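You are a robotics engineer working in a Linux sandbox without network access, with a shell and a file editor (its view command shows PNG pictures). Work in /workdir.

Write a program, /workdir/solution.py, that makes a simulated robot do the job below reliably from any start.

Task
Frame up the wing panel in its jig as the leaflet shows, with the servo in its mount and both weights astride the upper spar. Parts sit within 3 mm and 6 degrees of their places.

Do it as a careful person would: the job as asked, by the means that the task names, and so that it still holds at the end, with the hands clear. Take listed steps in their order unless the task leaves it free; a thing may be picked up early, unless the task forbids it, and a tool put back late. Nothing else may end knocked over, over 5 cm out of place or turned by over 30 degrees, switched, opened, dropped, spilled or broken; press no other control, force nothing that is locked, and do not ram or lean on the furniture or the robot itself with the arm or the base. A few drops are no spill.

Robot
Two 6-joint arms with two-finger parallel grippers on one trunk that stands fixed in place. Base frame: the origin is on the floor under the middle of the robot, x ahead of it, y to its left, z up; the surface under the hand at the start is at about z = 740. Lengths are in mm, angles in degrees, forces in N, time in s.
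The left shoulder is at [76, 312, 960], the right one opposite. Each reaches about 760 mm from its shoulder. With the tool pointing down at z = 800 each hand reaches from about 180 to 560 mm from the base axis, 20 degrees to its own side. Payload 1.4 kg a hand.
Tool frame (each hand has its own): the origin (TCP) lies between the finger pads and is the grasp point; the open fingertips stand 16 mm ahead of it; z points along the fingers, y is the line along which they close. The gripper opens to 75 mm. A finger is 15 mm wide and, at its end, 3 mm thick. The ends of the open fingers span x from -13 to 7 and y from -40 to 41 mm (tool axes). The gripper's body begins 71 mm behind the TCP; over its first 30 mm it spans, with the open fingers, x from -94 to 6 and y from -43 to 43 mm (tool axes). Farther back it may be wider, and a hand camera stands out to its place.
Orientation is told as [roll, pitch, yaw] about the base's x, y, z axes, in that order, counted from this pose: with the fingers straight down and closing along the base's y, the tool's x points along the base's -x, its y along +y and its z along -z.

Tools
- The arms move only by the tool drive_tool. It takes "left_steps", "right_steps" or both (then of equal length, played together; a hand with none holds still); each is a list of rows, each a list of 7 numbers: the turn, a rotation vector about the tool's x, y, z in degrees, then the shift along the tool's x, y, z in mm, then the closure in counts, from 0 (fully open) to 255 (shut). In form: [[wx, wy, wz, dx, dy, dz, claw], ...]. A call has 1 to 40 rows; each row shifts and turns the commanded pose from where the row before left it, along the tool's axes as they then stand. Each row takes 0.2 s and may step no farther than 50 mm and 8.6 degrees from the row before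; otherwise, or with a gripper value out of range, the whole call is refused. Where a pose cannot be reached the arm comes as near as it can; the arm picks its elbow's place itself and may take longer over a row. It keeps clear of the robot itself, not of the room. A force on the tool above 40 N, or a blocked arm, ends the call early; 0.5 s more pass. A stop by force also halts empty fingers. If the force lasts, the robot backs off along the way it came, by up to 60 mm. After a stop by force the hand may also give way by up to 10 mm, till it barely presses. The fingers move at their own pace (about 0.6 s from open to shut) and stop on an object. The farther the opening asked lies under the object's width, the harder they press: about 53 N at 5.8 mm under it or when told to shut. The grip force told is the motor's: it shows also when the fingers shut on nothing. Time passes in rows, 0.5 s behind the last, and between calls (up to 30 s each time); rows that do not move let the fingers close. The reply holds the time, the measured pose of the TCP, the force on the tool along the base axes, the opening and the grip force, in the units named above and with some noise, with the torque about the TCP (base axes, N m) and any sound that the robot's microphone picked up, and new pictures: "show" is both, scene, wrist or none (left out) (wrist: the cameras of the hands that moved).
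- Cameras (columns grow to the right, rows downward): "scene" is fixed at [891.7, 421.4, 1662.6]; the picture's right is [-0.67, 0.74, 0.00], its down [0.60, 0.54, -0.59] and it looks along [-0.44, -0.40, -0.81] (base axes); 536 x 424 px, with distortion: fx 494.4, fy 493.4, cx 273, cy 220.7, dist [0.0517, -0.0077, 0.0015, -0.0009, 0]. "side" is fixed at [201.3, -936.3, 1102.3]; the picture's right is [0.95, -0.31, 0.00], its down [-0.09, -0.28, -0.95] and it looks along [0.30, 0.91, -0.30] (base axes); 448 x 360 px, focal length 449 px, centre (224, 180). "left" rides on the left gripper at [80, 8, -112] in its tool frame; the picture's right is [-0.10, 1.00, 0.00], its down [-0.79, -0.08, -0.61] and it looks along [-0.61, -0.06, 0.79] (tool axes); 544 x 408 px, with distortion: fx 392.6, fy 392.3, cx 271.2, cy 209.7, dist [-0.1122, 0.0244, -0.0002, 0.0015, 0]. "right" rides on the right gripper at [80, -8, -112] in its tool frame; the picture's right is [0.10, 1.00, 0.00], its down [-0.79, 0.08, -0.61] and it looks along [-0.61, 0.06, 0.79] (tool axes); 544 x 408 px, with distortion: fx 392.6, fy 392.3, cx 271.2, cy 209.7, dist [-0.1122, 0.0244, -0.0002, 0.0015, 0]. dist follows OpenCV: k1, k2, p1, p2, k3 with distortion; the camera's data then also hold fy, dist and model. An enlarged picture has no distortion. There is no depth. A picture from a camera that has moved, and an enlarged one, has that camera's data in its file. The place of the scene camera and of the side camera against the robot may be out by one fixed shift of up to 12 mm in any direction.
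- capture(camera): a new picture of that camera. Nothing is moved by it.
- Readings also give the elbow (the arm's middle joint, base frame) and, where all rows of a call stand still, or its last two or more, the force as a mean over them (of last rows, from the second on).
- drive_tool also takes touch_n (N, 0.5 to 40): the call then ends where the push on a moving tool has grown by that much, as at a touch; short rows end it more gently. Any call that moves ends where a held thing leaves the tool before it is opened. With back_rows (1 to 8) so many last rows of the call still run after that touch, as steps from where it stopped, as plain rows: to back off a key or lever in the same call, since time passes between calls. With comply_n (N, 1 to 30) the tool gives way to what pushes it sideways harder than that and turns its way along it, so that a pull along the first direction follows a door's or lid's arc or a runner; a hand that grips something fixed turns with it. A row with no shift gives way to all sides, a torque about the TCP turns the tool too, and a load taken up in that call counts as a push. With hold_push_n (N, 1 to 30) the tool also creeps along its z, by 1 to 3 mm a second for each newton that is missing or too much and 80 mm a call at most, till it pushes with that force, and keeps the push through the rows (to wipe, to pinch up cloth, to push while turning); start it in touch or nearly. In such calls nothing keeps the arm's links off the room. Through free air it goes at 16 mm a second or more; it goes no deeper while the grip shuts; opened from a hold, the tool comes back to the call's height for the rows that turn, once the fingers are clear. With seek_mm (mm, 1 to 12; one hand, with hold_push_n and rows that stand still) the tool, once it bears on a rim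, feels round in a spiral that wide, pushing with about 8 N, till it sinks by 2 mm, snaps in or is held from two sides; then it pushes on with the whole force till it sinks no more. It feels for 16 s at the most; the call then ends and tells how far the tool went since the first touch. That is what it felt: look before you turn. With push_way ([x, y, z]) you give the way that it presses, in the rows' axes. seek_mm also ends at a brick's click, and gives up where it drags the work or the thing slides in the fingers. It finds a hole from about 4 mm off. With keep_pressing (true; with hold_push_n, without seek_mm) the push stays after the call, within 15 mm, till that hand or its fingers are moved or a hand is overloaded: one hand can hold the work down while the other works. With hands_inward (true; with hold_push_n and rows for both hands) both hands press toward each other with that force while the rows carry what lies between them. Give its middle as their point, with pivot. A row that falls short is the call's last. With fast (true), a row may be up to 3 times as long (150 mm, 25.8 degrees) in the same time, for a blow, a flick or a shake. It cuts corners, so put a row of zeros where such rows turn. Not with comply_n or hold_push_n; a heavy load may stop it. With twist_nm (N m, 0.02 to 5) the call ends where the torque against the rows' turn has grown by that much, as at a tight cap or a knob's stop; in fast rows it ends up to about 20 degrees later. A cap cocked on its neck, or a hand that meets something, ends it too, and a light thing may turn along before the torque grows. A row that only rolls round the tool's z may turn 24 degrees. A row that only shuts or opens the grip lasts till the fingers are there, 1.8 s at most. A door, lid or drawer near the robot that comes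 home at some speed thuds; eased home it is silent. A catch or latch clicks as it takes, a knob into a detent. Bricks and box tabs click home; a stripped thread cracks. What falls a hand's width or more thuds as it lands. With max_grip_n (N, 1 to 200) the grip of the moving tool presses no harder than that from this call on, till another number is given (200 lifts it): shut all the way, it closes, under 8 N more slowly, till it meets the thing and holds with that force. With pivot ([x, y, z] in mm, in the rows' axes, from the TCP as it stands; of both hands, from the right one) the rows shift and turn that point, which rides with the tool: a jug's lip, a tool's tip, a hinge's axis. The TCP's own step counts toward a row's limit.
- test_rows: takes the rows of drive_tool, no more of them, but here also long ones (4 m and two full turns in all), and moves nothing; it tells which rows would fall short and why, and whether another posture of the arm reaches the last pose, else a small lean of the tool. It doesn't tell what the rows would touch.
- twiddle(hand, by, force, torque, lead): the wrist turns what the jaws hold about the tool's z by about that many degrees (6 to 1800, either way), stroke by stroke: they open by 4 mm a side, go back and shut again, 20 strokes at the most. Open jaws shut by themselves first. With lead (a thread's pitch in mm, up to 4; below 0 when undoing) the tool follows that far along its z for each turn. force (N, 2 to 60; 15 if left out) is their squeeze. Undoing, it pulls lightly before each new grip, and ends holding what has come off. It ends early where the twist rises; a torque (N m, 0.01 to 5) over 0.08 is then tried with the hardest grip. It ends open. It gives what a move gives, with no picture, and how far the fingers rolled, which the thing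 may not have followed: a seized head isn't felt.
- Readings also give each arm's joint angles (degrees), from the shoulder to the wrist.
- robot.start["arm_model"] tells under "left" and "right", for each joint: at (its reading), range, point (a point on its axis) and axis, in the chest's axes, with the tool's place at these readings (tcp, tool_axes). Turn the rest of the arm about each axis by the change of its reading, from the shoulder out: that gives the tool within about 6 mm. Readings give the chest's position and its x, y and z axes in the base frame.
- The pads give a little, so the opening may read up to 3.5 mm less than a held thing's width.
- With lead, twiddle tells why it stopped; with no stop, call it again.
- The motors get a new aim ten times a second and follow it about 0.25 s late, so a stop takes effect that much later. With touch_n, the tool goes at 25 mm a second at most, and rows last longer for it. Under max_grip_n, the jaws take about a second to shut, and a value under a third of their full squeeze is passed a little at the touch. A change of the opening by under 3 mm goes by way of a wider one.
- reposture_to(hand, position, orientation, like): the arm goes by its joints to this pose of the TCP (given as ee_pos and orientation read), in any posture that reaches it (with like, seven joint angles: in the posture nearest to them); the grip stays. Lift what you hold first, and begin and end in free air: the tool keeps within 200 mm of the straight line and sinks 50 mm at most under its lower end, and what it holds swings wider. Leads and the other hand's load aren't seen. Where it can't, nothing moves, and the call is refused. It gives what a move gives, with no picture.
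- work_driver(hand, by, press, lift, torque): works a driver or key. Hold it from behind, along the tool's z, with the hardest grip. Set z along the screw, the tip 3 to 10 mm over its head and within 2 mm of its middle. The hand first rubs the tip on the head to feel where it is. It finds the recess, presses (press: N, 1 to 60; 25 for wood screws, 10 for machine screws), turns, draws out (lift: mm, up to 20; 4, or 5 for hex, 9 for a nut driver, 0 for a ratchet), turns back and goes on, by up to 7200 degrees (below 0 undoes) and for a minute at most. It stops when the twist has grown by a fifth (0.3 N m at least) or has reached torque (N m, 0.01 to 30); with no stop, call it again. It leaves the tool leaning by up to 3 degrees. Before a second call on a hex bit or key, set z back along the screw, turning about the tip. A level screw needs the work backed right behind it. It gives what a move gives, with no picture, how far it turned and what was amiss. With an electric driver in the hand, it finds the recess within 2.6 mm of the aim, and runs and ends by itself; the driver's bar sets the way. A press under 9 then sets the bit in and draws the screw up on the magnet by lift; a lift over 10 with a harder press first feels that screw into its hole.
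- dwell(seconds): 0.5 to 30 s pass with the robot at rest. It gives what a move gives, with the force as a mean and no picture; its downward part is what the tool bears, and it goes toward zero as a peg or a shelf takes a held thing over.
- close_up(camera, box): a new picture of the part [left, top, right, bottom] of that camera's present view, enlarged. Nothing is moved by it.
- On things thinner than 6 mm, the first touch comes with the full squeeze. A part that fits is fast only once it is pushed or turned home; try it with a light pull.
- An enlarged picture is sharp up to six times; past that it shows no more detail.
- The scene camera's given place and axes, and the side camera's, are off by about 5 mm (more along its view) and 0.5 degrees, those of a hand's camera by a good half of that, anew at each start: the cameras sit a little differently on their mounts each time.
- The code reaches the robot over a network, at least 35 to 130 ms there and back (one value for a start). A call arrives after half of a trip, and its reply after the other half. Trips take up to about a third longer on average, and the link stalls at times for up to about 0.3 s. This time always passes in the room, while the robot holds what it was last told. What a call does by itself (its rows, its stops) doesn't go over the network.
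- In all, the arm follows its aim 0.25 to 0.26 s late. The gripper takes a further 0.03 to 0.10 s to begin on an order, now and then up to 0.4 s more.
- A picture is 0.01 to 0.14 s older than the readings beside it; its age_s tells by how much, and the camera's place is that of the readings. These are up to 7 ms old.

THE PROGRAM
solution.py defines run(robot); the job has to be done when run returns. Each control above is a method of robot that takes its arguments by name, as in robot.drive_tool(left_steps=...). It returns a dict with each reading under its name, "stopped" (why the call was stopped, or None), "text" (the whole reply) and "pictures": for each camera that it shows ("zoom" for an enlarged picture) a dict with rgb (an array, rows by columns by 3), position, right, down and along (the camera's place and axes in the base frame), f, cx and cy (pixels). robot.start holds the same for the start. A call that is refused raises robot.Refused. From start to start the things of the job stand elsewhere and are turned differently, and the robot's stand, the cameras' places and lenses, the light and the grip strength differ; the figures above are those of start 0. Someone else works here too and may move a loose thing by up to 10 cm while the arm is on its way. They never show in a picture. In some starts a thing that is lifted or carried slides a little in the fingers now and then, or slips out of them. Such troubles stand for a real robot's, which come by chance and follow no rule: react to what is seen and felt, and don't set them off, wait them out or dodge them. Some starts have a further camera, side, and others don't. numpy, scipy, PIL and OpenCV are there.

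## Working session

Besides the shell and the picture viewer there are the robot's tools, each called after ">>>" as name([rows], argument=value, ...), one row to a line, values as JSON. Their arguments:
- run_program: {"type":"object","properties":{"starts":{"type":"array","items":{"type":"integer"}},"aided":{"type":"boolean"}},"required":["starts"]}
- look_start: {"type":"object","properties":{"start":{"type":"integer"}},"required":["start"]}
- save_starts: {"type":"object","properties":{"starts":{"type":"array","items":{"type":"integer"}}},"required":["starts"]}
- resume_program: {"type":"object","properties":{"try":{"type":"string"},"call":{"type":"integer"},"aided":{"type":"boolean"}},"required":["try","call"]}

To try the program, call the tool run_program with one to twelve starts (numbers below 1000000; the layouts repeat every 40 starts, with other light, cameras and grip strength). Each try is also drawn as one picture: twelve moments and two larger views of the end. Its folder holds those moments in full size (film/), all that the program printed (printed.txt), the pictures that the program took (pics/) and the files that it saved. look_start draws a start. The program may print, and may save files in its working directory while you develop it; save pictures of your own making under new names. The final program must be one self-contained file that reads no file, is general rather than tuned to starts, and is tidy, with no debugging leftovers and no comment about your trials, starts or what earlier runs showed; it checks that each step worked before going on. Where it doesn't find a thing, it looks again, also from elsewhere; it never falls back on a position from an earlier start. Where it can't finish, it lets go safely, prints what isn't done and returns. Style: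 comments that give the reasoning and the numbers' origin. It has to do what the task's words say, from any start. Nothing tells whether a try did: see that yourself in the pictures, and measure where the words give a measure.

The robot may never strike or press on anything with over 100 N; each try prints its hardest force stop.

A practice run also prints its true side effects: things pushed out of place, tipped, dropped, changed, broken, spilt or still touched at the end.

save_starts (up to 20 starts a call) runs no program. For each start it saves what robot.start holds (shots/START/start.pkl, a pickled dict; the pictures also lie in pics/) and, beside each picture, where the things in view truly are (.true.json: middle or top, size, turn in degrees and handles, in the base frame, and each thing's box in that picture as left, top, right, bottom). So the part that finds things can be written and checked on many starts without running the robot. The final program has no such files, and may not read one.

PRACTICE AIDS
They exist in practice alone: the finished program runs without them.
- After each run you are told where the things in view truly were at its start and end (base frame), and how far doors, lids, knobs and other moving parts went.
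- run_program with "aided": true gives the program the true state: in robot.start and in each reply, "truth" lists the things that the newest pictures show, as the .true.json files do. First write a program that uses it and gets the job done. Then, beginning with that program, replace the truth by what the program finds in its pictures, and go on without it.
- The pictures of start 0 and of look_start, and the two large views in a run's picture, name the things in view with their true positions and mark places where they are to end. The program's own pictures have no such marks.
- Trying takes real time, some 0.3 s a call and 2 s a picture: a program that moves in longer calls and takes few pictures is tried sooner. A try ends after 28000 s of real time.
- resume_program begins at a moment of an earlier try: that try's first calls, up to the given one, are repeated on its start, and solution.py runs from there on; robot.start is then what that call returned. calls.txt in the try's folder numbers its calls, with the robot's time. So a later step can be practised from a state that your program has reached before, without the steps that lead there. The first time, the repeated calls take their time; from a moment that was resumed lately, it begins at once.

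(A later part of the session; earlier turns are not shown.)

```bash
cd /workdir; cat src/60_cell* src/65_finding*
```

```text
# ======================================================================================
# The work cell: what lies where, and looking at it with the hands' cameras.
# ======================================================================================

class Thing:
    """A part.  Its pose T is in the jig's frame, in the tool's while a hand holds it, and None while it is lost."""

    def __init__(self, kind, T=None):
        self.kind, self.T = kind, T
        self.holder, self.placed, self.last_seen, self.hints, self.sought = None, False, None, [], False

    def where(self):
        return self.T if self.holder is None else self.holder.tool() @ self.T

    def middle(self):
        return apply(self.where(), self.kind.middle)

    def square(self):
        """The pads square a held part up and centre it; it can only slide and turn between them."""
        nominal = self.holder.move.grasp.tool @ FINGERTIP
        slid = to_twist(inv(nominal) @ inv(self.T) @ FINGERTIP) * (0, 1, 0, 1, 0, 1)
        self.T = FINGERTIP @ inv(nominal @ from_twist(slid))

    def lose(self, *hints):
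        """Forgets the pose; hints are poses in which the part may well be found."""
        self.last_seen, self.hints = self.middle(), list(hints)
        if self.holder is not None:
            self.holder.load = None
        self.T, self.holder, self.placed, self.sought = None, None, False, False


class Shot:
    """A hand camera's picture, with the camera's pose in the jig's frame and that pose's covariance."""

    def __init__(self, arm, zoom=1., toward=(0., 0.)):
        height, width = arm.lens['rgb'].shape[:2]
        half = np.array([width, height]) / 2 / zoom
        middle = np.clip(np.array(toward) * arm.lens['f'] + (arm.lens['cx'], arm.lens['cy']),
                         half, (width, height) - half)
        frame = np.r_[middle - half, middle + half].round().astype(int).tolist()
        self.arm, self.view = arm, View(arm.robot.close_up(camera=arm.side, box=frame)['pictures']['zoom'])
        arm.q = arm.chain.solve(self.view.told @ inv(arm.mount), arm.q)[0]
        self.refresh()

    def refresh(self):
        calibration = self.arm.calibration
        self.T, self.H = calibration.camera(self.arm.side, self.arm.chain, self.arm.mount, self.arm.q)
        self.cov = self.H @ calibration.cov @ self.H.T

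    def pixels(self, points):
        return self.view.project(apply(inv(self.T), points))

    def ground(self, pixels, z):
        """Where the rays through pixels meet the level z."""
        rays = self.view.rays(pixels) @ self.T[:3, :3].T
        return self.T[:3, 3] + rays * (z - self.T[2, 3]) / np.minimum(rays[..., 2:], -.05)


class Relief:
    """The height of solids round a point, as drawn from far above at two pixels a millimetre."""

    def __init__(self, things, middle):
        far = 1e5
        view = View(dict(rgb=np.zeros((720, 720, 3)), f=2 * far, cx=360, cy=360, position=(*middle[:2], far),
                         right=(1, 0, 0), down=(0, -1, 0), along=(0, 0, -1)))
        nearness = Drawing(view, [(solid, inv(view.told) @ T) for solid, T in things], -UP).nearness
        self.middle = np.array(middle[:2])
        self.grown = {0: np.maximum(far - 1 / np.maximum(nearness, .5 / far), TABLE_Z).astype(np.float32)}

    def under(self, points, margin=0.):
        """The greatest height within the margin round each point; with a negative margin, the least."""
        if margin not in self.grown:
            size = int(4 * abs(margin)) + 1
            self.grown[margin] = (cv2.dilate if margin > 0 else cv2.erode)(self.grown[0], np.ones((size, size)))
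        cells = np.clip((points[..., :2] - self.middle) * (2, -2) + 360.5, 0, 719).astype(int)
        return self.grown[margin][cells[..., 1], cells[..., 0]]

    def clearance(self, points, margin=0.):
        return (points[..., 2] - self.under(points, margin)).min(-1)

    def settled(self, kind, T):
        """A part's pose after it has been rocked, by 3 mm at its ends at most, to where it lies lowest."""
        def dropped(P):
            return shifted(P, -UP * self.clearance(apply(P, kind.surface), -1))

        middle, corners = apply(T, kind.middle), apply(T, kind.corners)
        axes = np.array([long_axis(corners), np.cross(UP, long_axis(corners))])
        per_mm = axes / np.maximum(np.ptp(corners @ axes[::-1].T, axis=0) / 2, 18)[:, None]
        for step in 1.2, .9, .5, .25, .15:
            T = min((swung(T, middle, way @ per_mm * step) for way in product((0, -1, 1), repeat=2)),
                    key=lambda P: apply(dropped(P), kind.middle)[2])
        return dropped(T)

    def slides(self, points, ray):
        """The shifts along a downward ray that lay points on the relief, shortest first.

        There are two where it is unsure whether the points meet a step or pass it.
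        """
        shifts = np.arange(-80, 80, .25)[:, None] * ray / np.linalg.norm(ray)
        on, past = (np.argmax(np.r_[self.clearance(points + shifts[:-1, None], margin) <= 0, True]) for margin in (-1, -6))
        return sorted(shifts[[on, past] if past > on + 24 else [on]], key=np.linalg.norm)


def floored(information, degrees, mm):
    """Information that claims no more than this accuracy."""
    return np.linalg.solve(np.eye(6) + information @ spread(degrees, mm), information)


def likelier(plain, other):
    """Of two sightings the plainer one, unless the other explains clearly more."""
    return other if other.merit() > plain.merit() + 8 + .05 * plain.count else plain


class Cell:
    def __init__(self, robot):
        self.calibration = Calibration()
        self.arms = self.left, self.right = [Arm(robot, side, self.calibration) for side in ('left', 'right')]
        self.things = []

    def other(self, arm):
        return self.left if arm is self.right else self.right

    def take_turn(self, arm):
        """The arms work one at a time, and the idle one looks on."""
        if not self.other(arm).parked:
            self.other(arm).park()
            self.look(self.other(arm), 1.8, (0, 0, 0))      # its close-ups need a good first guess
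        return arm

    def lying(self, without=None):
        return [(t.kind.solid, t.T) for t in self.things if t.T is not None and not t.holder and t is not without]

    def relief(self, middle, without=None):
        return Relief([(JIG, np.eye(4)), (MAT, np.eye(4))] + self.lying(without), middle)

    def depth(self, thing, T):
        """How far a part at some pose lies under the tops of other things."""
        return -self.relief(apply(T, thing.kind.middle), thing).clearance(apply(T, thing.kind.surface), -2)

    def backdrop(self, shot, without=None, camera=None):
        """All that is known to be about, but for one thing or the jig, as the camera sees it."""
        into = inv(shot.T if camera is None else camera)
        bench = [(MAT, np.eye(4)), (CHEST, inv(self.calibration.jig))] + [(JIG, np.eye(4))] * (without is not JIG)
        things = [(solid, into @ T) for solid, T in bench + self.lying(without)]
        for arm in self.arms:
            tool = inv(shot.T) @ arm.tool()
            things += [(fingers_solid(arm.opening), tool), (WRIST, tool)]
            if arm.load is not None and arm.load is not without:
                things.append((arm.load.kind.solid, tool @ arm.load.T))
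        return Drawing(shot.view, things, into[:3, 2])

    def learn_from_jig(self, shot):
        """Corrects the calibration by what the picture shows of the jig; False if it shows too little."""
        seen, view = inv(shot.T), shot.view
        cov = carried(shot.T, shot.cov) + spread(.03, .15)
        best = Sighting(seen, cov)
        if np.trace(shot.cov[3:, 3:]) < 12 ** 2:
            best = track(self.backdrop(shot, JIG), JIG, seen, 2 * cov)
        if not best.good(.6, 60):          # too far out for the edges: begin with the blue clips
            red, blue, light = view.hues()
            spots = np.array([patch.mean(0) for patch in blobs((blue - red > .55) & (light > 25), 6)])
            if len(spots) >= 6:
                for T in match_spots(view, spots, CLIPS, seen, 1.5 * cov + carried(shot.T, spread(1, 2))):
                    other = track(self.backdrop(shot, JIG, inv(T)), JIG, T, spread(.7, 1.5))
                    best = max(best, other, key=Sighting.merit) if best.count else other
        if not best.good(.6, 60):
            return False
        information = floored(best.information, .03, .1)
        back = adjoint(inv(best.T))
        self.calibration.update(shot.H, to_twist(seen @ inv(best.T)), back.T @ information @ back)
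        shot.refresh()
        return True

    def learn_from_fingers(self, arm):
        """Finds the open fingers in the hand's own camera, which tells how that camera sits on the hand."""
        shot, seen = Shot(arm, 2., (0, .08)), inv(arm.camera_mount())
        backdrop = Drawing(shot.view, [(WRIST, seen)], shot.T[2, :3])
        best = track(backdrop, fingers_solid(arm.opening, 'black'), seen, spread(.5, 2.5))
        if best.good(.6, 80):
            H, back = np.zeros_like(shot.H), adjoint(inv(best.T))
            H[:, self.calibration.first[arm.side] + Calibration.MOUNT] = np.eye(6)
            self.calibration.update(H, to_twist(seen @ inv(best.T)), back.T @ floored(best.information, 1, .2) @ back)
        return best.good(.6, 80)

    def look(self, arm, zoom=1., toward=None):
        """A picture, enlarged toward a point of the jig's frame if one is given."""
        if toward is not None:
            toward = apply(inv(arm.tool() @ arm.camera_mount()), toward)
        shot = Shot(arm, zoom, (0., 0.) if toward is None else toward[:2] / toward[2])
        shot.sees_jig = self.learn_from_jig(shot)
        if not shot.sees_jig and zoom > 1 and self.look(arm).sees_jig:      # the whole view may show it
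            shot.sees_jig = True
            shot.refresh()
        if not shot.sees_jig:              # away from the postures it has learnt, the calibration is 2 to 4 mm out
            shot.cov = shot.cov + spread(.5, 1.5)
        return shot

    def past_chest(self, camera, point):
        """Whether a camera has a clear view of a point past the robot's chest."""
        eye, target = apply(self.calibration.jig, [camera[:3, 3], point])
        return np.interp(CHEST_TOP, (target[2], eye[2]), (target[0], eye[0])) > CHEST_FRONT + 25

    def vantage(self, point, distance, yaws, lean=-10):
        """An arm, and a pose from which its camera has the point above the fingers; earlier yaws are preferred."""
        options = [(abs(pitch - lean) / 20 + rank / 2 + arm.parked, arm, yaw, pitch) for arm in self.arms
                   for rank, yaw in enumerate(yaws) for pitch in range(-40, 41, 10)]
        for _, arm, yaw, pitch in sorted(options, key=lambda option: option[0]):
            spot = apply(arm.mount, distance * np.array([0, -.26, .965]))
            T = at(*point, yaw=yaw) @ at(pitch=pitch) @ pose(TOOL_DOWN) @ at(*-spot)
            if self.past_chest(T @ arm.mount, point) and arm.headroom(T) > -10 and arm.ease(T) > 4:
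                return arm, T
        raise Unreachable(f'no hand can look at {np.round(point)}')

    def look_at(self, point, distance, zoom=1., yaws=(0, 30, -30, 60, -60, 90, -90), lean=-10):
        arm, T = self.vantage(point, distance, yaws, lean)
        self.take_turn(arm).travel(T, 0)
        return self.look(arm, zoom, point)

    def look_over(self, thing, again=False):
        """A close look at a lying part, from a side that shows its length; again: from another side."""
        if isinstance(thing.kind, Strip):
            across = (heading(thing.T) + 90) % 180 - 90
            return self.look_at(thing.middle(), 275, 1, across + np.array([0, 15, -15, 180]), -25 if again else -10)
        side = 1 if (thing.middle()[1] > 0) != again else -1
        return self.look_at(thing.middle(), 230, 1.4, side * np.array([35, 20, -35, 50, -20]))

    def sight(self, shot, backdrop, kind, T, cov):
        """Tracks a part expected at T in the jig's frame, allowing for the camera's own uncertainty."""
        seen = inv(shot.T) @ T
        sighting = track(backdrop, kind.solid, seen, cov + carried(inv(seen), shot.cov))
        sighting.T = shot.T @ sighting.T
        return sighting

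    def rests(self, shot, thing, T):
        """A picture tells a small part's distance poorly, so it is slid along the line of sight until it rests."""
        middle = apply(T, thing.kind.middle)
        slides = self.relief(middle, thing).slides(apply(T, thing.kind.surface), middle - shot.T[:3, 3])
        return [shifted(T, slide) for slide in slides]

    def settle(self, shot, thing, T):
        """The nearest pose in which a part that seems to be at T is at rest.  Ribs stand only in their clips."""
        T = self.rests(shot, thing, T)[0]
        return T if isinstance(thing.kind, Rib) else self.relief(apply(T, thing.kind.middle), thing).settled(thing.kind, T)

    def locate(self, shot, thing, share=.5):
        """Updates a lying part's pose; False if it isn't seen about where it was."""
        kind, backdrop = thing.kind, self.backdrop(shot, thing)
        if isinstance(kind, Block):        # it may have been pushed about, but it cannot hover
            resting = self.relief(thing.middle(), thing).settled(kind, thing.T)
            pushed = carried(inv(resting) @ at(*thing.middle()), spread([4, 4, 6], [3.5, 3.5, 1]))
            sighting = likelier(*(self.sight(shot, backdrop, kind, resting, cov) for cov in (kind.LYING, pushed)))
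        else:
            # A rib seen edge-on tells little of its height, so it is taken to stand as it did if that fits.
            sighting = self.sight(shot, backdrop, kind, thing.T, kind.LYING)
            if not sighting.good(share):
                sighting = likelier(sighting, self.sight(shot, backdrop, kind, thing.T, kind.ASKEW))
        if sighting.good(share):
            thing.T = sighting.T
            if isinstance(kind, Block) and shot.sees_jig:
                rested = self.rests(shot, thing, thing.T)[0]
                thing.T = rested if gap(rested, thing.T)[0] < 5 else thing.T
        return sighting.good(share)

    def locate_at(self, shot, thing, place):
        """Likewise for a part that should be in a place, but may have stayed on its guides."""
        kind, backdrop = thing.kind, self.backdrop(shot, thing)
        sighting = likelier(self.sight(shot, backdrop, kind, place.T, kind.SEATED),
                            self.sight(shot, backdrop, kind, thing.T, kind.ASKEW))
        if kind is SERVO:                  # it would fit the wrong way round as well
            sighting = likelier(sighting, self.sight(shot, backdrop, kind, place.T @ at(yaw=180), kind.SEATED))
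        if sighting.good(.6, 40):
            thing.T = self.settle(shot, thing, sighting.T) if isinstance(kind, Block) and not place.guided else sighting.T
        return sighting.good(.6, 40)

    def look_on(self, arm, thing):
        """The idle hand's picture of a part, enlarged as far as leaves a margin round it."""
< truncated lines 278-408 >
...iew.f / 150)
        new = grown(~grown(~(coloured & bare(backdrop, hue)), 1), 1)      # without specks and fringes
        joined = new = ~grown(~grown(new, gaps), gaps)
        for _ in range(int(shot.view.f / 30)):     # a part that lies on others stands out only between them
            joined = grown(joined, 1) & (coloured | new)
        found = []
        for pixels in blobs(joined, 30):
            pixels = pixels[encloses(footprint(pixels[new[tuple(pixels.T[::-1])]]), pixels)]
            points = shot.ground(pixels, MAT_Z + 7)
            area = (apply(inv(shot.T), points)[:, 2] ** 3).sum() / shot.view.f ** 2 / (shot.T[2, 3] - MAT_Z - 7)
            if 50 < area < 20000:
                x, y, _ = points.mean(0)
                if TABLE_X[0] < x < TABLE_X[1] and TABLE_Y[0] < y < TABLE_Y[1]:
                    found.append(Patch(hue, points[::len(points) // 300 + 1], area))
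        return found

    def outline_guesses(self, shot, thing, backdrop, near):
        """(score, pose) pairs in which a long part's outline would cover the patch nearest to a point."""
        kind, patches = thing.kind, [patch for patch in self.patches(shot, thing.kind.hue, backdrop) if patch.area > 150]
        if not patches:
            return []
        patch = min(patches, key=lambda patch: np.linalg.norm(patch.points - near, axis=1).min() - patch.area / 50)
        points, area, centre, axis = patch.points, patch.area, patch.middle, patch.axis
        level = np.median(self.relief(centre).under(centre + 16 * RING))
        slope = patch.slope + 90 * isinstance(kind, Strip)
        spots, scored = kind.solid.corners - kind.middle, []
        for rest, yaw in product(kind.RESTS, (slope, slope + 180)[:2 - kind.reversible]):
            R = (at(yaw=yaw) @ rest)[:3, :3]
            middle = shot.ground(shot.pixels(centre), level - (spots @ R[2]).min())
            outline = footprint(shot.ground(shot.pixels(middle + spots @ R.T), centre[2]))
            size = cv2.contourArea(outline.astype(np.float32))
            along, reach = points @ axis, outline @ axis[:2]
            # A patch may be cut short or joined to another, so the part may lie at either end of it.
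            ends = along.min() - reach.min(), along.max() - reach.max()
            for shift in (np.mean(ends), *(ends if abs(ends[0] - ends[1]) > 12 else ())):
                inside = encloses(outline, points - shift * axis).mean() * area
                scored.append((inside / (area + size - inside), pose(R, middle + shift * axis) @ at(*-kind.middle)))
        return scored

    def swept_guesses(self, shot, thing, backdrop, near):
        """(score, pose) pairs for a block near a point, on any of its faces, and leaning where there is a step."""
        kind, rings = thing.kind, self.relief(near).under(near + np.multiply.outer((18, 28, 40), RING))
        heights = rings[np.argmax(np.ptp(rings, axis=1) > 6)]
        downhill = -(heights - heights.mean()) @ RING
        axis = np.cross(UP, downhill) / max(np.linalg.norm(downhill), 1e-9)
        leans = (0, 13, 26, 39) if np.ptp(heights) > 6 else (0,)
        middle = shot.ground(shot.pixels(near), np.median(heights) + kind.size.min() / 2)
        poses = [inv(shot.T) @ pose(turn(axis * lean * DEG), middle) @ at(yaw=yaw) @ rest @ at(*-kind.middle)
                 for rest in kind.RESTS for lean in leans for yaw in range(0, 360 // (1 + kind.reversible), 10)]
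        coloured = hue_masks(shot.view)[kind.hue] & bare(backdrop, kind.hue)
        return [(score, shot.T @ T) for score, T in sweep(backdrop, kind.solid, poses, coloured)]

    def guesses(self, shot, thing, backdrop, near):
        """The best few resting poses that differ from each other."""
        kind, distinct = thing.kind, []
        scored = (self.swept_guesses if isinstance(kind, Block) else self.outline_guesses)(shot, thing, backdrop, near)
        for _, T in sorted(scored, key=lambda item: -item[0]):
            if len(distinct) < kind.GUESSES and all(kind.differ(T, other, 8, 20) for other in distinct):
                distinct.append(T)
        rested = [T for guess in distinct for T in self.rests(shot, thing, guess)]
        return rested if isinstance(kind, Block) else [self.sloped(shot, thing, T) for T in rested]

    def sloped(self, shot, thing, T):
        """A long part with one end let down as far as it will go."""
        middle, points = apply(T, thing.kind.middle), apply(T, thing.kind.surface)
        relief, across = self.relief(middle), np.cross(UP, long_axis(points))
        T = max((swung(T, middle, across * slope * DEG) for slope in np.arange(-12, 12.1, .5)),
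                key=lambda P: relief.clearance(apply(P, thing.kind.surface), -1))
        return self.rests(shot, thing, T)[0]

    @staticmethod
    def fills(shot, backdrop, kind, T):
        """Any pair of edges may fit a strip, so an unexplained colour must lie between them and end there."""
        drawing = Drawing(shot.view, [(kind.solid, inv(shot.T) @ T)], backdrop.up, backdrop)
        coloured, ground, light = hue_masks(shot.view)[kind.hue], bare(backdrop, kind.hue), shot.view.smooth.mean(2)
        inside = drawing.face >= drawing.first
        around = grown(inside, 7) & ~grown(inside, 3) & ground
        if isinstance(kind, Block):        # its shape tells enough, and gloss and shadows hide its hue
            return (inside & ground & coloured).sum() > .12 * inside.sum() and (around & coloured).sum() < .6 * around.sum()
        if ((inside & ground & coloured).sum() <= max(.3 * (inside & ground).sum(), .12 * inside.sum())
                or (around & coloured).sum() >= .3 * around.sum()):
            return False
        # A wooden floor beyond the bench has the hue of balsa, but lies in the shade.
        expected = np.exp(drawing.looks[drawing.face[inside], 1].mean()) * np.percentile(light[around], 75)
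        return np.median(light[inside]) > .45 * expected

    def candidates(self, shot, thing, backdrop, near):
        """The poses near a point in which the part fits this picture fairly."""
        kind, found = thing.kind, []
        cov = carried(at(*kind.middle), kind.GUESSED)
        for T in self.guesses(shot, thing, backdrop, near):
            sighting = self.sight(shot, backdrop, kind, T, cov)
            if sighting.good(.4):
                sighting = self.sight(shot, backdrop, kind, self.rests(shot, thing, sighting.T)[0], cov / 9)
                if self.fills(shot, backdrop, kind, sighting.T):
                    found.append(self.rests(shot, thing, sighting.T)[0])
        return found

    def identify(self, looks, thing, poses):
        """Of some poses, the sighting that fits some (shot, backdrop) pairs best, and whether that is beyond doubt."""
        kind, rated = thing.kind, []
        for T in poses:
            sightings = [self.sight(*look, kind, T, carried(at(*kind.middle), kind.GUESSED / 9)) for look in looks]
            shot, best = max(zip(looks, sightings), key=lambda pair: pair[1].merit(2))
            rated.append((sum(sighting.merit(2) for sighting in sightings), best, shot[0]))
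        merit, best, shot = max(rated, key=lambda item: item[0], default=(0, None, None))
        if best is None or not best.good(.6, 60):
            return Sighting(None, None), False
        rival = max([other[0] for other in rated if kind.differ(best.T, other[1].T, np.inf, 45)], default=0)
        best.T = self.settle(shot, thing, best.T)
        return best, best.good(.8) and merit - rival > .25 * best.count

    def look_into(self, kind, point, slope, T, side):
        """A close look at a patch with its long axis at some heading, or at the part if its pose T is roughly known."""
        if not isinstance(kind, Strip):
            yaws = (0, 30, -30, 60, -60, 90, -90) if side == 0 else np.array([75, 100, 50, -75, -100]) * (-1) ** side
            return self.look_at(point, 220, 2.2 if isinstance(kind, Block) else 1.3, yaws, (-10, -10, -10, 25)[side])
        if side in (1, 2) and T is not None:       # which way round a strip lies shows best in its end
            end = (-1) ** side
            yaw = (heading(T) - 90 * end + 180) % 360 - 180
            return self.look_at(apply(T, (0, 150 * end, 4)), 200, 2.2, yaw + np.array([0, 20, -20, 40, -40]), -20)
        yaws = slope % 180 - 90 + np.array([0, 180, -180, 20, -20] if side % 2 == 0 else [180, -180, 30, -30])
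        return self.look_at(point, 300, 1, yaws, -10 if side < 2 else -35)

    def inspect(self, thing, lead):
        """Looks closely at a patch, and from further sides while it is unsure how the part lies."""
        point, looks, poses, best = lead.middle, [], [], Sighting(None, None)
        for side in range(4):
            try:
                shot = self.look_into(thing.kind, point, lead.slope, best.T, side)
            except Unreachable:
                continue
            looks.append((shot, self.backdrop(shot)))
            poses += self.candidates(shot, thing, looks[-1][1], point)
            best, sure = self.identify(looks, thing, poses)
            if best.T is not None:
                aimed, point = point, apply(best.T, thing.kind.middle)
                if sure and np.linalg.norm((point - aimed)[:2]) < 40:
                    break
            elif len(looks) > 1 and not poses:
                break
        thing.T = best.T if best.good(KNOWN_BY) else None
        return thing.T is not None

    def survey(self, x, y, lean):
        """Notes the unexplained patches round a point."""
        shot = self.look_at((x, y, MAT_Z), 380, lean=lean)
        backdrop = self.backdrop(shot)
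        for hue in sorted({thing.kind.hue for thing in self.things if thing.T is None}):
            self.leads += self.patches(shot, hue, backdrop)

    def follow_leads(self, thing, least):
        """Looks into the patches that could be the part, largest first."""
        kind = thing.kind
        for lead in sorted((lead for lead in self.leads if lead.could_be(kind, least)), key=lambda lead: -lead.area):
            if lead in self.leads:
                others = [other for other in self.leads if other is not lead]
                self.leads = [other for other in others if other.hue != kind.hue or np.linalg.norm(other.middle - lead.middle) > 25]
                if self.inspect(thing, lead):
                    if lead.area > 2.3 * np.sort(kind.size)[1:].prod():      # two weights side by side
                        self.leads.append(lead)
                    return

    def follow_hint(self, thing):
        thing.T, seen = thing.hints.pop(), False
        try:
            seen = self.locate(self.look_over(thing), thing, KNOWN_BY)
        finally:
            thing.T = thing.T if seen else None

    def find(self, thing):
        """Searches the bench, beginning where the part was last seen, and then once more from other angles."""
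        spots = NEAR_SPOTS + FAR_SPOTS if isinstance(thing.kind, Block) else FAR_SPOTS + NEAR_SPOTS
        if thing.last_seen is not None:
            x, y, _ = thing.last_seen
            spots = ([(max(x + ahead, -220), y) for ahead in (20, -70, 110)]
                     + sorted(spots, key=lambda spot: abs(spot[1] - y)))
            self.leads = []
        tries = [(self.follow_hint, thing)] * len(thing.hints) + [(self.follow_leads, thing, .6)]
        for aside, lean in (0, 0), (-70, -30):
            for x, y in spots:
                tries += [(self.survey, x, y + aside, lean), (self.follow_leads, thing, .6)]
            tries += [(self.follow_leads, thing, .15)]
        thing.sought = True
        for action, *arguments in tries:
            if thing.T is None:
                try:
                    action(*arguments)
                except Trouble as trouble:
                    print(trouble)
        return thing.T is not None

    def warmths(self, shot, rib):
        """How warm a rib in the rack looks, along its top edge and all over; None if it is not seen there."""
        red, blue, light = shot.view.hues()
        backdrop = self.backdrop(shot, rib)
        drawing = Drawing(shot.view, [(rib.kind.solid, inv(shot.T) @ rib.T)], backdrop.up, backdrop)
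        x, own = np.r_[-72:-62:3, -49:-33:3, 40:72:4], drawing.face >= drawing.first      # x: between the notches
        pixels = shot.pixels(apply(rib.T, np.c_[x, 0 * x, rib_height(x)])).round()
        column, row = np.clip(pixels, 0, np.array(own.shape[::-1]) - 1).astype(int).T
        top = row[own[row, column]], column[own[row, column]]
        if len(top[0]) >= 10:
            warmths = np.median((red - blue)[top]), np.median((red - blue)[own])
            if warmths[0] > .2 or np.median(light[top]) > 1.2 * np.median(light[drawing.paint == PAINT['mat']]):
                return warmths

    def stock_ribs(self):
        """Shares the kit's kinds out among the ribs in their rack, as their colours fit best."""
        ribs, found = [Thing(BALSA_RIB, at(RACK_X, y, MAT_Z)) for y in RACK_SLOTS], {}
        self.things = ribs
        for yaws in (-25, 0, 25), (25, 45, 0), (-50, -70):
            unseen = [rib for rib in ribs if found.get(rib) is None]
            if unseen:
                shot = self.look_at((20, np.mean([rib.T[1, 3] for rib in unseen]), 0), 270, yaws=yaws)
                found.update({rib: self.warmths(shot, rib) for rib in unseen})
        self.things = [rib for rib in ribs if found[rib] is not None]
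        kinds = [kind for kind in RIB_WARMTHS for _ in range(KIT[kind])]
        misfits = [[np.linalg.norm(np.subtract(found[rib], RIB_WARMTHS[kind])) ** 2 for kind in kinds]
                   for rib in self.things]
        for rib, kind in zip(*linear_sum_assignment(np.reshape(misfits, (-1, len(kinds))))):
            self.things[rib].kind = kinds[kind]

    def stock_strips(self):
        """Tries each kind of strip on each lane of their rack; lanes that seem empty get a look from another angle."""
        empty = list(LANES)
        for lean in -10, -40:
            if empty:
                shot = self.look_at((-120, np.mean(empty), 0), 270, lean=lean)
                backdrop = self.backdrop(shot)
                for y in list(empty):
                    tries = [(self.sight(shot, backdrop, kind, at(LANE_X, y, LANE_Z, yaw=90), kind.LYING), kind)
                             for kind in KIT if isinstance(kind, Strip)
                             and sum(thing.kind is kind for thing in self.things) < KIT[kind]]
                    sighting, kind = max(tries, key=lambda item: item[0].share * item[0].good())
                    if sighting.good():
                        self.things.append(Thing(kind, sighting.T))
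                        empty.remove(y)

    def take_stock(self):
        self.stock_ribs()
        self.stock_strips()
        for kind, count in KIT.items():
            self.things += [Thing(kind) for _ in range(count - sum(thing.kind is kind for thing in self.things))]
```

```bash
cd /workdir; sed -n 274,345p src/60_cell.py; sed -n 1,72p src/65_finding.py
```

```text
        return sighting.good(.6, 40)

    def look_on(self, arm, thing):
        """The idle hand's picture of a part, enlarged as far as leaves a margin round it."""
        onlooker = self.other(arm)
        eye, middle = (onlooker.tool() @ onlooker.camera_mount())[:3, 3], thing.middle()
        sideways = np.cross(UP, middle - eye) / np.linalg.norm((middle - eye)[:2])
        width = np.ptp(apply(thing.where(), thing.kind.corners) @ sideways)
        return self.look(onlooker, np.clip(1.38 * np.linalg.norm(middle - eye) / max(width + 110, 190), 1.5, 5), middle)

    def sight_load(self, shot, thing, covs, told):
        """Fits the held part and gives the fit's covariance, or None.

        These, and told (what to keep of the correction), are about twists at the fingertips.
        """
        T, tips = thing.where(), thing.holder.tool() @ FINGERTIP
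        backdrop = self.backdrop(shot, thing)
        sighting, *wider = [track(backdrop, thing.kind.solid, inv(shot.T) @ T, carried(inv(T) @ tips, cov))
                            for cov in covs]
        for other in wider:                # it cannot have slid into something solid
            if likelier(sighting, other) is other and self.depth(thing, shot.T @ other.T) < 2.5:
                sighting = other
        if not sighting.good(.5, 15):
            return None
        slip = to_twist(inv(tips) @ shot.T @ sighting.T @ inv(T) @ tips) * told
        thing.T = FINGERTIP @ from_twist(slip) @ inv(FINGERTIP) @ thing.T
        return carried(inv(tips) @ T, sighting.cov)

    def watch_load(self, arm, from_side=True):
        """Updates the pose of the hand and of the part in it.

        The hand's own camera looks along the pads, so it tells how the part lies across them.
        How the part has slid between them shows from the side; a block needs both views for that.
        """
        thing, slide = arm.load, np.array([0, 1, 0, 1, 0, 1])
        both, skew = isinstance(thing.kind, Block) and from_side, thing.kind.SKEW
        thing.square()
        loose = spread([skew, 3, skew], [2.5, .5, 2.5]) if both else spread([skew, 2, skew], [1.5, .5, 1.5])
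        known = self.sight_load(self.look(arm), thing, [loose], 1 if both else 1 - slide)
        if from_side:
            left, slips = 0, ((1.5, 1.2), (8, 5))      # degrees and mm: a small slip and a large one
            if both and known is not None:
                left, slips = known * np.outer(slide, slide), ((.7, .4), (5, 1))
            covs = [spread([.1, degrees, .1], [mm, .15, mm]) + left * wide for (degrees, mm), wide in zip(slips, (1, 9))]
            if self.sight_load(self.look_on(arm, thing), thing, covs, slide) is None and known is None:
                raise Trouble(f'the {thing.kind.name} is not seen in the fingers')

    def find_jig(self):
        """Both hands look at the jig from a few sides, which gives its place and the errors of their joints."""
        calibration = self.calibration
        self.left.park()
        for x, y in (340, -110), (380, -20), (300, -200), (420, -150), (280, 30):
            self.right.travel(inv(calibration.jig) @ at(x, y, 960) @ pose(TOOL_DOWN), 36)
            if self.look(self.right).sees_jig:
                break
        else:
            raise Trouble('the jig was not found')
        for arm, looks in ((self.right, ((-60, -30, 80, 0), (-30, -50, 80, 70), (-90, -90, 130, -20))),
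                           (self.left, ((-100, 150, 120, -15), (-70, 150, 90, -70), (-90, 120, 80, 10)))):
            seen, knows_fingers = 0, False
            for x, y, z, yaw in looks:
                if seen < 2 or not knows_fingers:
                    self.take_turn(arm).travel(at(x, y, z, 0, -15, yaw) @ pose(TOOL_DOWN), 36)
                    knows_fingers = knows_fingers or self.learn_from_fingers(arm)
                    seen += self.look(arm).sees_jig
            if not seen or not knows_fingers:
                raise Trouble(f'the {arm.side} camera could not be matched to the jig and the fingers')


# ======================================================================================
# Finding parts: first in the racks, else by colour anywhere on the bench.
# ======================================================================================

# Points to look at.  The bench's near edge has its own, since the robot's chest may hide it from the others.
NEAR_SPOTS = ([(-165, y) for y in (110, 330, -110, -330)] + [(-20, 500)]
              + [(-220, y) for y in (0, 150, -150, 300, -300, 450)])
FAR_SPOTS = [(-30, y) for y in (-530, -690, -310, 0, 310)] + [(110, y) for y in (-520, -200, 200, 480)]
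# Measured warmth of a rib's top edge, which tells balsa from plywood, and of the whole, which tells brown from orange.
RIB_WARMTHS = {BALSA_RIB: (.1, .38), BROWN_RIB: (.62, .6), ORANGE_RIB: (.7, .88)}
KNOWN_BY = .7                            # the share of its edges that a lost part must show; look-alikes reach .65
RING = np.array([(np.cos(a), np.sin(a), 0) for a in np.arange(12) * 30 * DEG])


def hue_masks(view):
    """Which pixels pass each colour test; the limits lie midway between the paints' measured hues."""
    red, blue, light = view.hues()
    around = cv2.medianBlur(np.clip(light, 0, 255).astype(np.uint8), 2 * int(view.f / 9) + 1)
    glaring = (view.smooth.max(2) > .933 * view.white) & (light > 1.03 * around)
    masks = dict(red=(red > .5) & (blue > -.3), brass=(blue < np.where(glaring, -.04, -.6)) & (red < .45),
                 wood=red - blue > np.where(glaring, .02, .2))
    shadowed = grown(masks['red'] | masks['brass'], 4)
    masks['dark'] = (light < .55 * np.maximum(around, np.median(light))) & (abs(red) < .2) & (abs(blue) < .25) & ~shadowed
    return masks


def bare(backdrop, hue):
    """The pixels in which nothing known could have this hue."""
    grounds = ('unknown', 'mat') + ('plate', 'blue', 'robot') * (hue != 'dark') + ('balsa', 'spruce') * (hue in ('dark', 'red'))
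    return ~grown(~np.isin(backdrop.paint, [PAINT[paint] for paint in grounds]), 2)


def footprint(points):
    """The convex outline of points on a level, anticlockwise."""
    return cv2.convexHull(points[:, :2].astype(np.float32))[:, 0].astype(float)


def encloses(outline, points):
    outward = (np.roll(outline, -1, 0) - outline)[:, ::-1] * (1, -1)
    return (points[:, :2] @ outward.T <= (outline * outward).sum(1)).all(1)


class Patch:
    """Pixels of one hue, as points on the level just over the mat, with their area in mm2."""

    def __init__(self, hue, points, area):
        self.hue, self.points, self.area = hue, points, area
        self.middle, self.axis = points.mean(0), long_axis(points)
        self.slope = np.degrees(np.arctan2(self.axis[1], self.axis[0]))

    def could_be(self, kind, least):
        """least: the share of the part's long, narrow side that must show.  Shadows are longer and thinner than blocks."""
        short, middling, long = np.sort(kind.size)
        length = np.ptp(self.points @ self.axis)
        return (self.hue == kind.hue and least * short * long < self.area < 5 * middling * long
                and (not isinstance(kind, Block) or length < min(3.5 * long, self.area / least / 8)))


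class Finder(Cell):
    def __init__(self, robot):
        super().__init__(robot)
        self.leads = []                    # patches that have not been looked into

    def patches(self, shot, hue, backdrop):
        """The patches of a hue that nothing known explains."""
        coloured, gaps = hue_masks(shot.view)[hue], int(shot.view.f / 150)
        new = grown(~grown(~(coloured & bare(backdrop, hue)), 1), 1)      # without specks and fringes
        joined = new = ~grown(~grown(new, gaps), gaps)
        for _ in range(int(shot.view.f / 30)):     # a part that lies on others stands out only between them
            joined = grown(joined, 1) & (coloured | new)
        found = []
```

```bash
cd /workdir; cat src/70_planning.py src/80_handling.py
```

```text
# ======================================================================================
# Planning: which hand grips where, and where a part is set down in between if it must be.
# ======================================================================================

class Place:
    """A pose for a part.

    rise: how far over it the part is lined up, 3 mm clear of what guides it in.
    tipped: the pose that the part drops into from here, if it is let go on an edge.
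    snug: it is a close fit in both x and y, without a chamfer.
    """

    def __init__(self, T, rise, guided=True, tipped=None, snug=False):
        self.T, self.rise, self.guided, self.tipped, self.snug = T, rise, guided, tipped, snug

    def ways(self, kind):
        return [self] + [Place(self.T @ at(yaw=180), self.rise, self.guided, snug=self.snug)] * kind.reversible

    def holds(self, thing, aside=2., above=1.6):
        """Whether the part sits here, with a third of the allowed 3 mm and 6 degrees to spare."""
        kind, T = thing.kind, thing.where()
        for way in self.ways(kind):
            misses = apply(T, kind.corners) - apply(way.T, kind.corners)
            if (np.linalg.norm(misses.mean(0)[:2]) < aside and abs(misses[:, 2].mean()) < above
                    and abs(misses[:, 2]).max() < above + .9 and gap(T, way.T)[1] < 4):
                return True
        return False

    def has_caught(self, thing):
        """Whether a held part is so far between its guides that it will drop home, should the fingers be in the way."""
        return self.holds(thing, 3, np.clip(self.rise - 6, 1.6, 4))


class Station:
    """What it costs each hand to take or leave a part with each grasp at one place."""

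    def __init__(self, relief, kind, place):
        self.relief, self.kind, self.place, self.T = relief, kind, place, place.T
        self.rooms, self.eases = {}, {}

    def upright(self, grasp):
        """Whether the tool comes enough from above, and closes about level."""
        _, closing, pointing = self.T[2, :3] @ grasp.tool[:3, :3]
        return pointing < -np.cos(50 * DEG) and abs(closing) < np.sin(38 * DEG)

    def room(self, grasp):
        """The cost of the fingers' nearness to other things, and by how much they can open."""
        if grasp not in self.rooms:
            tool = self.T @ grasp.tool

            def clear(spare, margin, height=-.1):
                points = FINGER_POINTS + np.sign(FINGER_POINTS) * (0, (grasp.width + spare) / 2, 0)
                return self.relief.clearance(apply(tool, points), margin) > height

            self.rooms[grasp] = np.inf, 0.
            if clear(-.6, 0) and self.relief.clearance(apply(tool, BODY_POINTS), 10) > 3:
                cost = 4 * (not clear(-.6, 0, .9)) + 1.5 * (not clear(0, 1.5, .9)) + 1.5 * (not clear(0, 2.5, 2.9))
                self.rooms[grasp] = cost, next((spare for spare in (16, 12, 8, 5) if clear(spare, 1.5)), 4)
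        return self.rooms[grasp]

    def taking(self, grasp):
        cost, spare = self.room(grasp)
        return cost + (16 - spare) / 5 + 6 * (spare < 8)

    def leaving(self, grasp):
        cost, spare = self.room(grasp)
        drop = 0 if self.place.tipped is None else gap(self.T, self.place.tipped)[1]
        return cost + max(10 - spare, 0) / 2 + drop / 10

    def ease(self, arm, grasp):
        """The cost of nearness to the arm's limits, there and at the height of travel."""
        if (arm, grasp) not in self.eases:
            tool = self.T @ grasp.tool
            ease = arm.ease(tool)
            if ease > 1:
                ease = min(ease, arm.ease(shifted(tool, UP * (SAFE_Z + 10 - min(self.T[2, 3], 20)))) + 3)
            self.eases[arm, grasp] = 12 / (ease + 1) if ease > 1 else np.inf
        return self.eases[arm, grasp]


class Move:
    """One hand takes a part with one grasp from one station to another."""

    def __init__(self, cost=np.inf, arm=None, grasp=None, start=None, end=None):
        self.cost, self.arm, self.grasp = cost, arm, grasp
        if grasp is not None:
            self.origin, self.place = start.place, end.place
            self.opening = grasp.width + max(start.room(grasp)[1], 8)
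            self.parting = grasp.width + max(end.room(grasp)[1], 5)


class Planner(Finder):
    def __init__(self, robot):
        super().__init__(robot)
        self.tried = []                    # the moves of the present step

    def doubt(self, start, arm, grasp):
        """If the part is back where a move began, that move has failed, and those like it may fail too."""
        return sum(2 + 2 * (move.arm is arm) for move in self.tried
                   if gap(move.origin.T, start.T)[0] < 8 and gap(move.grasp.tool, grasp.tool)[1] < 20)

    def direct(self, start, ends, limit=np.inf):
        """The cheapest move under a limit from a station to any of some others."""
        best = Move(limit)
        for grasp, end in product(filter(start.upright, start.kind.grasps), ends):
            if grasp.cost < best.cost and end.upright(grasp) and grasp.cost + start.taking(grasp) < best.cost:
                for arm in self.arms:
                    cost = grasp.cost + self.doubt(start, arm, grasp) + start.taking(grasp) + start.ease(arm, grasp)
                    cost += end.leaving(grasp) if cost < best.cost else np.inf
                    cost += end.ease(arm, grasp) if cost < best.cost else np.inf
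                    if cost < best.cost:
                        best = Move(cost, arm, grasp, start, end)
        return best

    def toward(self, start, ends, stops):
        """The first move toward any of the ends: direct if that is easy, else by way of a stop."""
        best = self.direct(start, ends)
        cheapest = best.cost
        for stop in stops:
            if cheapest < 12:
                break
            first = self.direct(start, [stop], cheapest - 4)
            if first.grasp is not None:
                onward = self.direct(stop, ends, cheapest - 3 - first.cost)
                if onward.grasp is not None:
                    best, cheapest = first, first.cost + onward.cost + 3
        return best

    def free(self, places, berth, thing):
        others = [other for other in self.things if other.T is not None and other is not thing]
        points = np.vstack([apply(other.T, [*other.kind.outline, other.kind.middle]) for other in others])
        return [place for place in places if np.linalg.norm((points - place.T[:3, 3])[:, :2], axis=1).min() > berth]

    def on_mat(self, thing, rests, tips=()):
        """Places for a block on the free mat in front of the jig, on each of its rests, and tipped by some angles."""
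        kind, own = thing.kind, thing.T[1, 3]
        spots = self.free([Place(at(-150, y, MAT_Z), 0) for y in range(-165, 350, 30)], 55, thing)
        spots = dict.fromkeys(min(spots, key=lambda spot: abs(spot.T[1, 3] - y))
                              for y in (-15, -105, own / 2, own) if spots)

        def standing(spot, yaw, turned):
            turned = turned @ at(*-kind.middle)
            return spot.T @ at(z=-apply(turned, kind.solid.corners)[:, 2].min(), yaw=yaw) @ turned

        places = []
        for spot, yaw, rest in product(spots, (0, 180, 90, -90, 45, -45, 135, -135), rests):
            flat, (long, wide, high) = standing(spot, yaw, rest), abs(rest[:3, :3]) @ kind.size
            places.append(Place(flat, 7, False))
            for tip, (roll, pitch, base) in product(tips, ((1, 0, wide), (0, 1, long))):
                if abs(tip) * DEG < .8 * np.arctan2(base, high):       # so that it falls back, not over
                    places.append(Place(standing(spot, yaw, at(roll=roll * tip, pitch=pitch * tip) @ rest), 7, False, flat))
        return places

    def stopovers(self, thing):
        """Free places where a part can stand upright between two grasps."""
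        kind = thing.kind
        if isinstance(kind, Block):
            return self.on_mat(thing, kind.RESTS[:1])
        if isinstance(kind, Rib):
            slots = [at(0, y, 0) for y in SLOTS[1:-1]] + [at(RACK_X, y, MAT_Z) for y in RACK_SLOTS[:4]]
            ribs = [other.T for other in self.things if isinstance(other.kind, Rib) and other.T is not None]
            return [Place(T, 11) for T in slots if all(gap(T, other)[0] > 20 for other in ribs)]
        lanes = [Place(at(LANE_X, y, LANE_Z, yaw=yaw), 6, False) for y in LANES[1:5] for yaw in (90, -90)]
        # The ribs' crowns are level behind the notch, or across it for a wide strip.
        crowns = [Place(at(SPAR_X + 11 * (kind.size[0] < 20), y, rib_height(SPAR_X), yaw=yaw), 6, False)
                  for y in (0, -38, -76, -114) for yaw in (0, 180)]
        return self.free(lanes, 15, thing) + crowns * all(t.placed for t in self.things if isinstance(t.kind, Rib))

    def plan(self, thing, place):
        """The next move toward a place; it has no grasp if there is none."""
        kind, reliefs = thing.kind, {}

        def stations(places):
            for place in places:
                spot = tuple(place.T[:2, 3].round(-1))
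                reliefs[spot] = reliefs.get(spot) or self.relief(spot, thing)
                yield Station(reliefs[spot], kind, place)

        def stops(places):
            return stations(place for place in places if not place.holds(thing, 10, 5))

        start, = stations([Place(thing.T, 11, isinstance(kind, Rib))])
        best = self.toward(start, list(stations(place.ways(kind))), stops(self.stopovers(thing)))
        if isinstance(kind, Block):
            # Else it is stood up, or at least moved to where it is easier to grip.  One move turns it by
            # 75 degrees at most, so it may be let go tipped and drop the rest of the way.
            lying = max(kind.RESTS, key=lambda rest: rest[2, :3] @ thing.T[2, :3])
            for rests in kind.RESTS[:1], kind.RESTS[1:5] if tilt(lying) > 135 else [], [lying]:
                if best.grasp is None:
                    ends = list(stops(self.on_mat(thing, rests, (17, -17, 34, -34))))
                    best = self.toward(start, ends, stops(self.on_mat(thing, [lying]) if tilt(lying) > 45 else []))
        return best


# ======================================================================================
# Picking up and putting in.
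# ======================================================================================

PRESS = 4.                               # N: gets past the joints' friction and the chamfers, and harms nothing
RUB = 2.5                                # N with which a part bears on a rim while it is slid into the gap


class Handler(Planner):
    def pick(self, thing, move):
        arm, grasp, kind, planned = self.take_turn(move.arm), move.grasp, thing.kind, thing.T
        tips = np.array([apply(FINGERTIP, (x, y * move.opening / 2, 0)) for x in (-7, 7) for y in (-1, 1)])
        rise = apply(thing.T, kind.solid.corners)[:, 2].max() + 10 - apply(thing.T @ grasp.tool, tips)[:, 2].min()
        arm.travel(shifted(thing.T @ grasp.tool, rise * UP), move.opening)
        for _ in range(5):
            shot = self.look(arm)          # a brown rib's shady side hardly shows, and the chest may hide a part
            if not self.locate(shot, thing, .35) and self.past_chest(shot.T, thing.middle()):
                thing.lose(thing.T)
                raise Trouble(f'the {kind.name} is not where it was')
            if gap(thing.T, planned)[0] > 15 or gap(thing.T, planned)[1] > 10:
                raise Trouble(f'the {kind.name} has moved')
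            tool = thing.T @ grasp.tool
            off = tool[:3, 3] - arm.tool()[:3, 3]
            if abs(off[2]) < 1.5 and np.linalg.norm(off) < 2.5:
                break
            arm.follow(arm.route([shifted(tool, max(-off[2] - 3, 6) * UP), tool], 2.5))
        if self.relief(thing.middle(), thing).clearance(apply(tool, tips)) < 1.6 and not isinstance(kind, Block):
            arm.follow([arm.q] * 3, free=False, forces=[-UP * RUB] * 3)      # a low part is felt for on its ground
        arm.grip(45 if kind.kg else 25)    # N: firm on the brass, and sparing the balsa
        if not grasp.fits(arm.opening):
            arm.release(max(move.opening, arm.opening + 6))
            if isinstance(kind, Block):    # it may lie otherwise than it seemed
                thing.lose()
            raise Trouble(f'the fingers did not close on the {kind.name}')
        move.origin.T = thing.T
        thing.T, thing.holder, arm.load, arm.move = inv(arm.tool()) @ thing.T, arm, thing, move
        thing.square()

    @staticmethod
    def misses(thing, place):
        """From where the part meets its guides to where it should."""
        return apply(place.T, thing.kind.guided) - apply(thing.where(), thing.kind.guided)

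    def line_up(self, arm, place, height):
        """Comes down to a height over the place, and again from above until the readings say it is in line.

        Friction then holds each joint as it will on the rest of the way down.
        """
        thing = arm.load
        for attempt in range(4):
            over = shifted(place.T @ inv(thing.T), height * UP)
            arm.follow(arm.route([shifted(over, max(arm.tool()[2, 3] - over[2, 3] - 3, 6) * UP), over], 2))
            if attempt == 0:
                self.watch_load(arm, from_side=False)
            if (abs(self.misses(thing, place)[:, :2]) * thing.kind.WEIGHTS).max() < (.9 if place.guided else 1.5):
                return

    @staticmethod
    def press_home(arm, place, path=(), forces=()):
        """Goes on from a path down to the place, presses, and eases off till the part just rests there."""
        thing = arm.load
        path = list(path) + arm.line(path[-1] if path else arm.q, place.T @ inv(thing.T), 1.8)
        first = forces[-1] if forces else 0 * UP
        forces = list(forces) + [first * (0, 0, 1)] * (len(path) - len(forces))
        presses = np.array([.4, .7, 1, 1, 1, .6, .25]) * PRESS + 9.81 * thing.kind.kg
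        arm.follow(path + path[-1:] * len(presses), free=False, forces=forces + [-UP * press for press in presses])

    def nudge(self, arm, place):
        """Slides a part that stands on a rim toward its gap, with a push that grows till friction is overcome."""
        thing = arm.load
        miss = self.misses(thing, place).mean(0)
        way = miss * (*thing.kind.WEIGHTS, 0)
        way /= max(np.linalg.norm(way), .5)
        down = -UP * (RUB + 9.81 * thing.kind.kg)
        level, path, forces = shifted(place.T, -miss[2] * UP), [arm.q], []
        for share, swing in zip(np.linspace(0, 1, 13), [0, 0, 0, 1, 0, -1, 0, 1, 0, -1, 0, 1, 0]):
            path += arm.line(path[-1], level @ at(yaw=swing * share * thing.kind.SWING) @ inv(thing.T), 20)
            forces.append(down + way * RUB * share)
        self.press_home(arm, place, path[1:], forces)

    def tilt_in(self, arm, place):
        """Enters a snug place corner first.  Its walls line the part up as it is pushed against them and righted."""
        thing, rim = arm.load, shifted(place.T, (place.rise - 3) * UP)
        corners = thing.kind.solid.corners
        half = abs(corners[corners[:, 2] == 0]).max(0)

        def entering(way, lift, aside, depth):
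            """The low corner lies aside of its own and under the rim, with the far edges lifted over it."""
            vector = np.cross(UP, way * lift / np.maximum(2 * half, 1))
            return shifted(swung(rim, rim[:3, 3] + way * half, vector), -way * aside - depth * UP)

        # Rows of lift, aside, depth, push and press.  A lift of 3.3 mm catches the walls; more would wedge the servo.
        stages = (3.3, 3, -4, 0, 0), (3.3, 3, 2, 0, RUB), (3.3, .5, 3, RUB, RUB), (0, 0, 5, RUB, RUB)
        # It leans toward the nose, where the ribs' walls are higher, and to the side that suits the arm.
        way = max(np.array([(-1., 1, 0), (-1, -1, 0)]), key=lambda way: arm.ease(entering(way, 3.3, 3, 0) @ inv(thing.T)))
        below = rim[2, 3] + 6 - thing.where()[2, 3]
        if below > 0:                      # straight out before it is tilted again
            arm.slide(shifted(arm.tool(), below * UP))
        self.line_up(arm, Place(entering(way, 3.3, 3, 0), 0, False), 4)
        path, forces = [arm.q], []
        for first, last in zip(stages, stages[1:]):
            for *stage, push, press in np.linspace(first, last, 7)[1:]:
                path += arm.line(path[-1], entering(way, *stage) @ inv(thing.T), 20)
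                forces.append(way * push - UP * press)
        self.press_home(arm, place, path[1:], forces)

    @staticmethod
    def level_spar(arm, place):
        """A rib may roll the lower spar onto an edge.  Drawn across it, the rib's flat underside rolls it back."""
        stages = (0, 17, 0), (-9, 17, 0), (-9, 13, RUB), (-14, 8, RUB), (-14, 17, 0)      # x, z and press
        path, forces = [arm.q], []
        for x, z, press in stages:
            path += arm.line(path[-1], place.T @ at(x, 0, z) @ inv(arm.load.T), 1. if press else 3.)
            forces += [-UP * press] * (len(path) - 1 - len(forces))
        arm.follow(path[1:], free=False, forces=forces)

    def is_home(self, arm, place):
        self.watch_load(arm)
        return place.has_caught(arm.load)

    def let_go(self, arm, opening):
        thing = arm.load
        thing.T, thing.holder = thing.where(), None
        arm.release(opening)

    def put(self, arm, place):
        """Puts the held part down; False, with the part still in the fingers, if it will not go in."""
        thing, over_fences = arm.load, FENCE_TOP + 3 - place.T[2, 3]
        arm.travel(shifted(place.T, max(place.rise + 10, over_fences + 8) * UP) @ inv(thing.T))
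        self.watch_load(arm)
        if isinstance(thing.kind, Strip) and over_fences > place.rise + 3 and place.guided:
            self.line_up(arm, place, over_fences)
        for _ in range(4):
            if place.snug:
                self.tilt_in(arm, place)
            else:
                self.line_up(arm, place, place.rise)
                self.press_home(arm, place)
            if not place.guided or self.is_home(arm, place):
                break
            self.nudge(arm, place)
            if self.is_home(arm, place):
                break
            if isinstance(thing.kind, Rib) and 3.5 < thing.where()[2, 3] < 7:      # in the clips, but not on the plate
                self.level_spar(arm, place)
        else:
            return False
        self.let_go(arm, arm.move.parting)
        return True

    def give_back(self, arm):
        """Sets the held part down where it was picked up, by the readings alone."""
        thing, origin = arm.load, arm.move.origin.T
        arm.travel(shifted(origin, 11 * UP) @ inv(thing.T))
        self.press_home(arm, arm.move.origin)
        self.let_go(arm, arm.move.opening)
        thing.lose(origin)

    def check(self, arm, thing, place):
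        """Looks at where a part has come to lie: from the side with the other hand, else from closer by."""
        if self.locate_at(self.look_on(arm, thing), thing, place) and place.holds(thing):
            return
        if not any(self.locate_at(self.look_over(thing, again), thing, place) for again in (False, True)):
            thing.lose()
```

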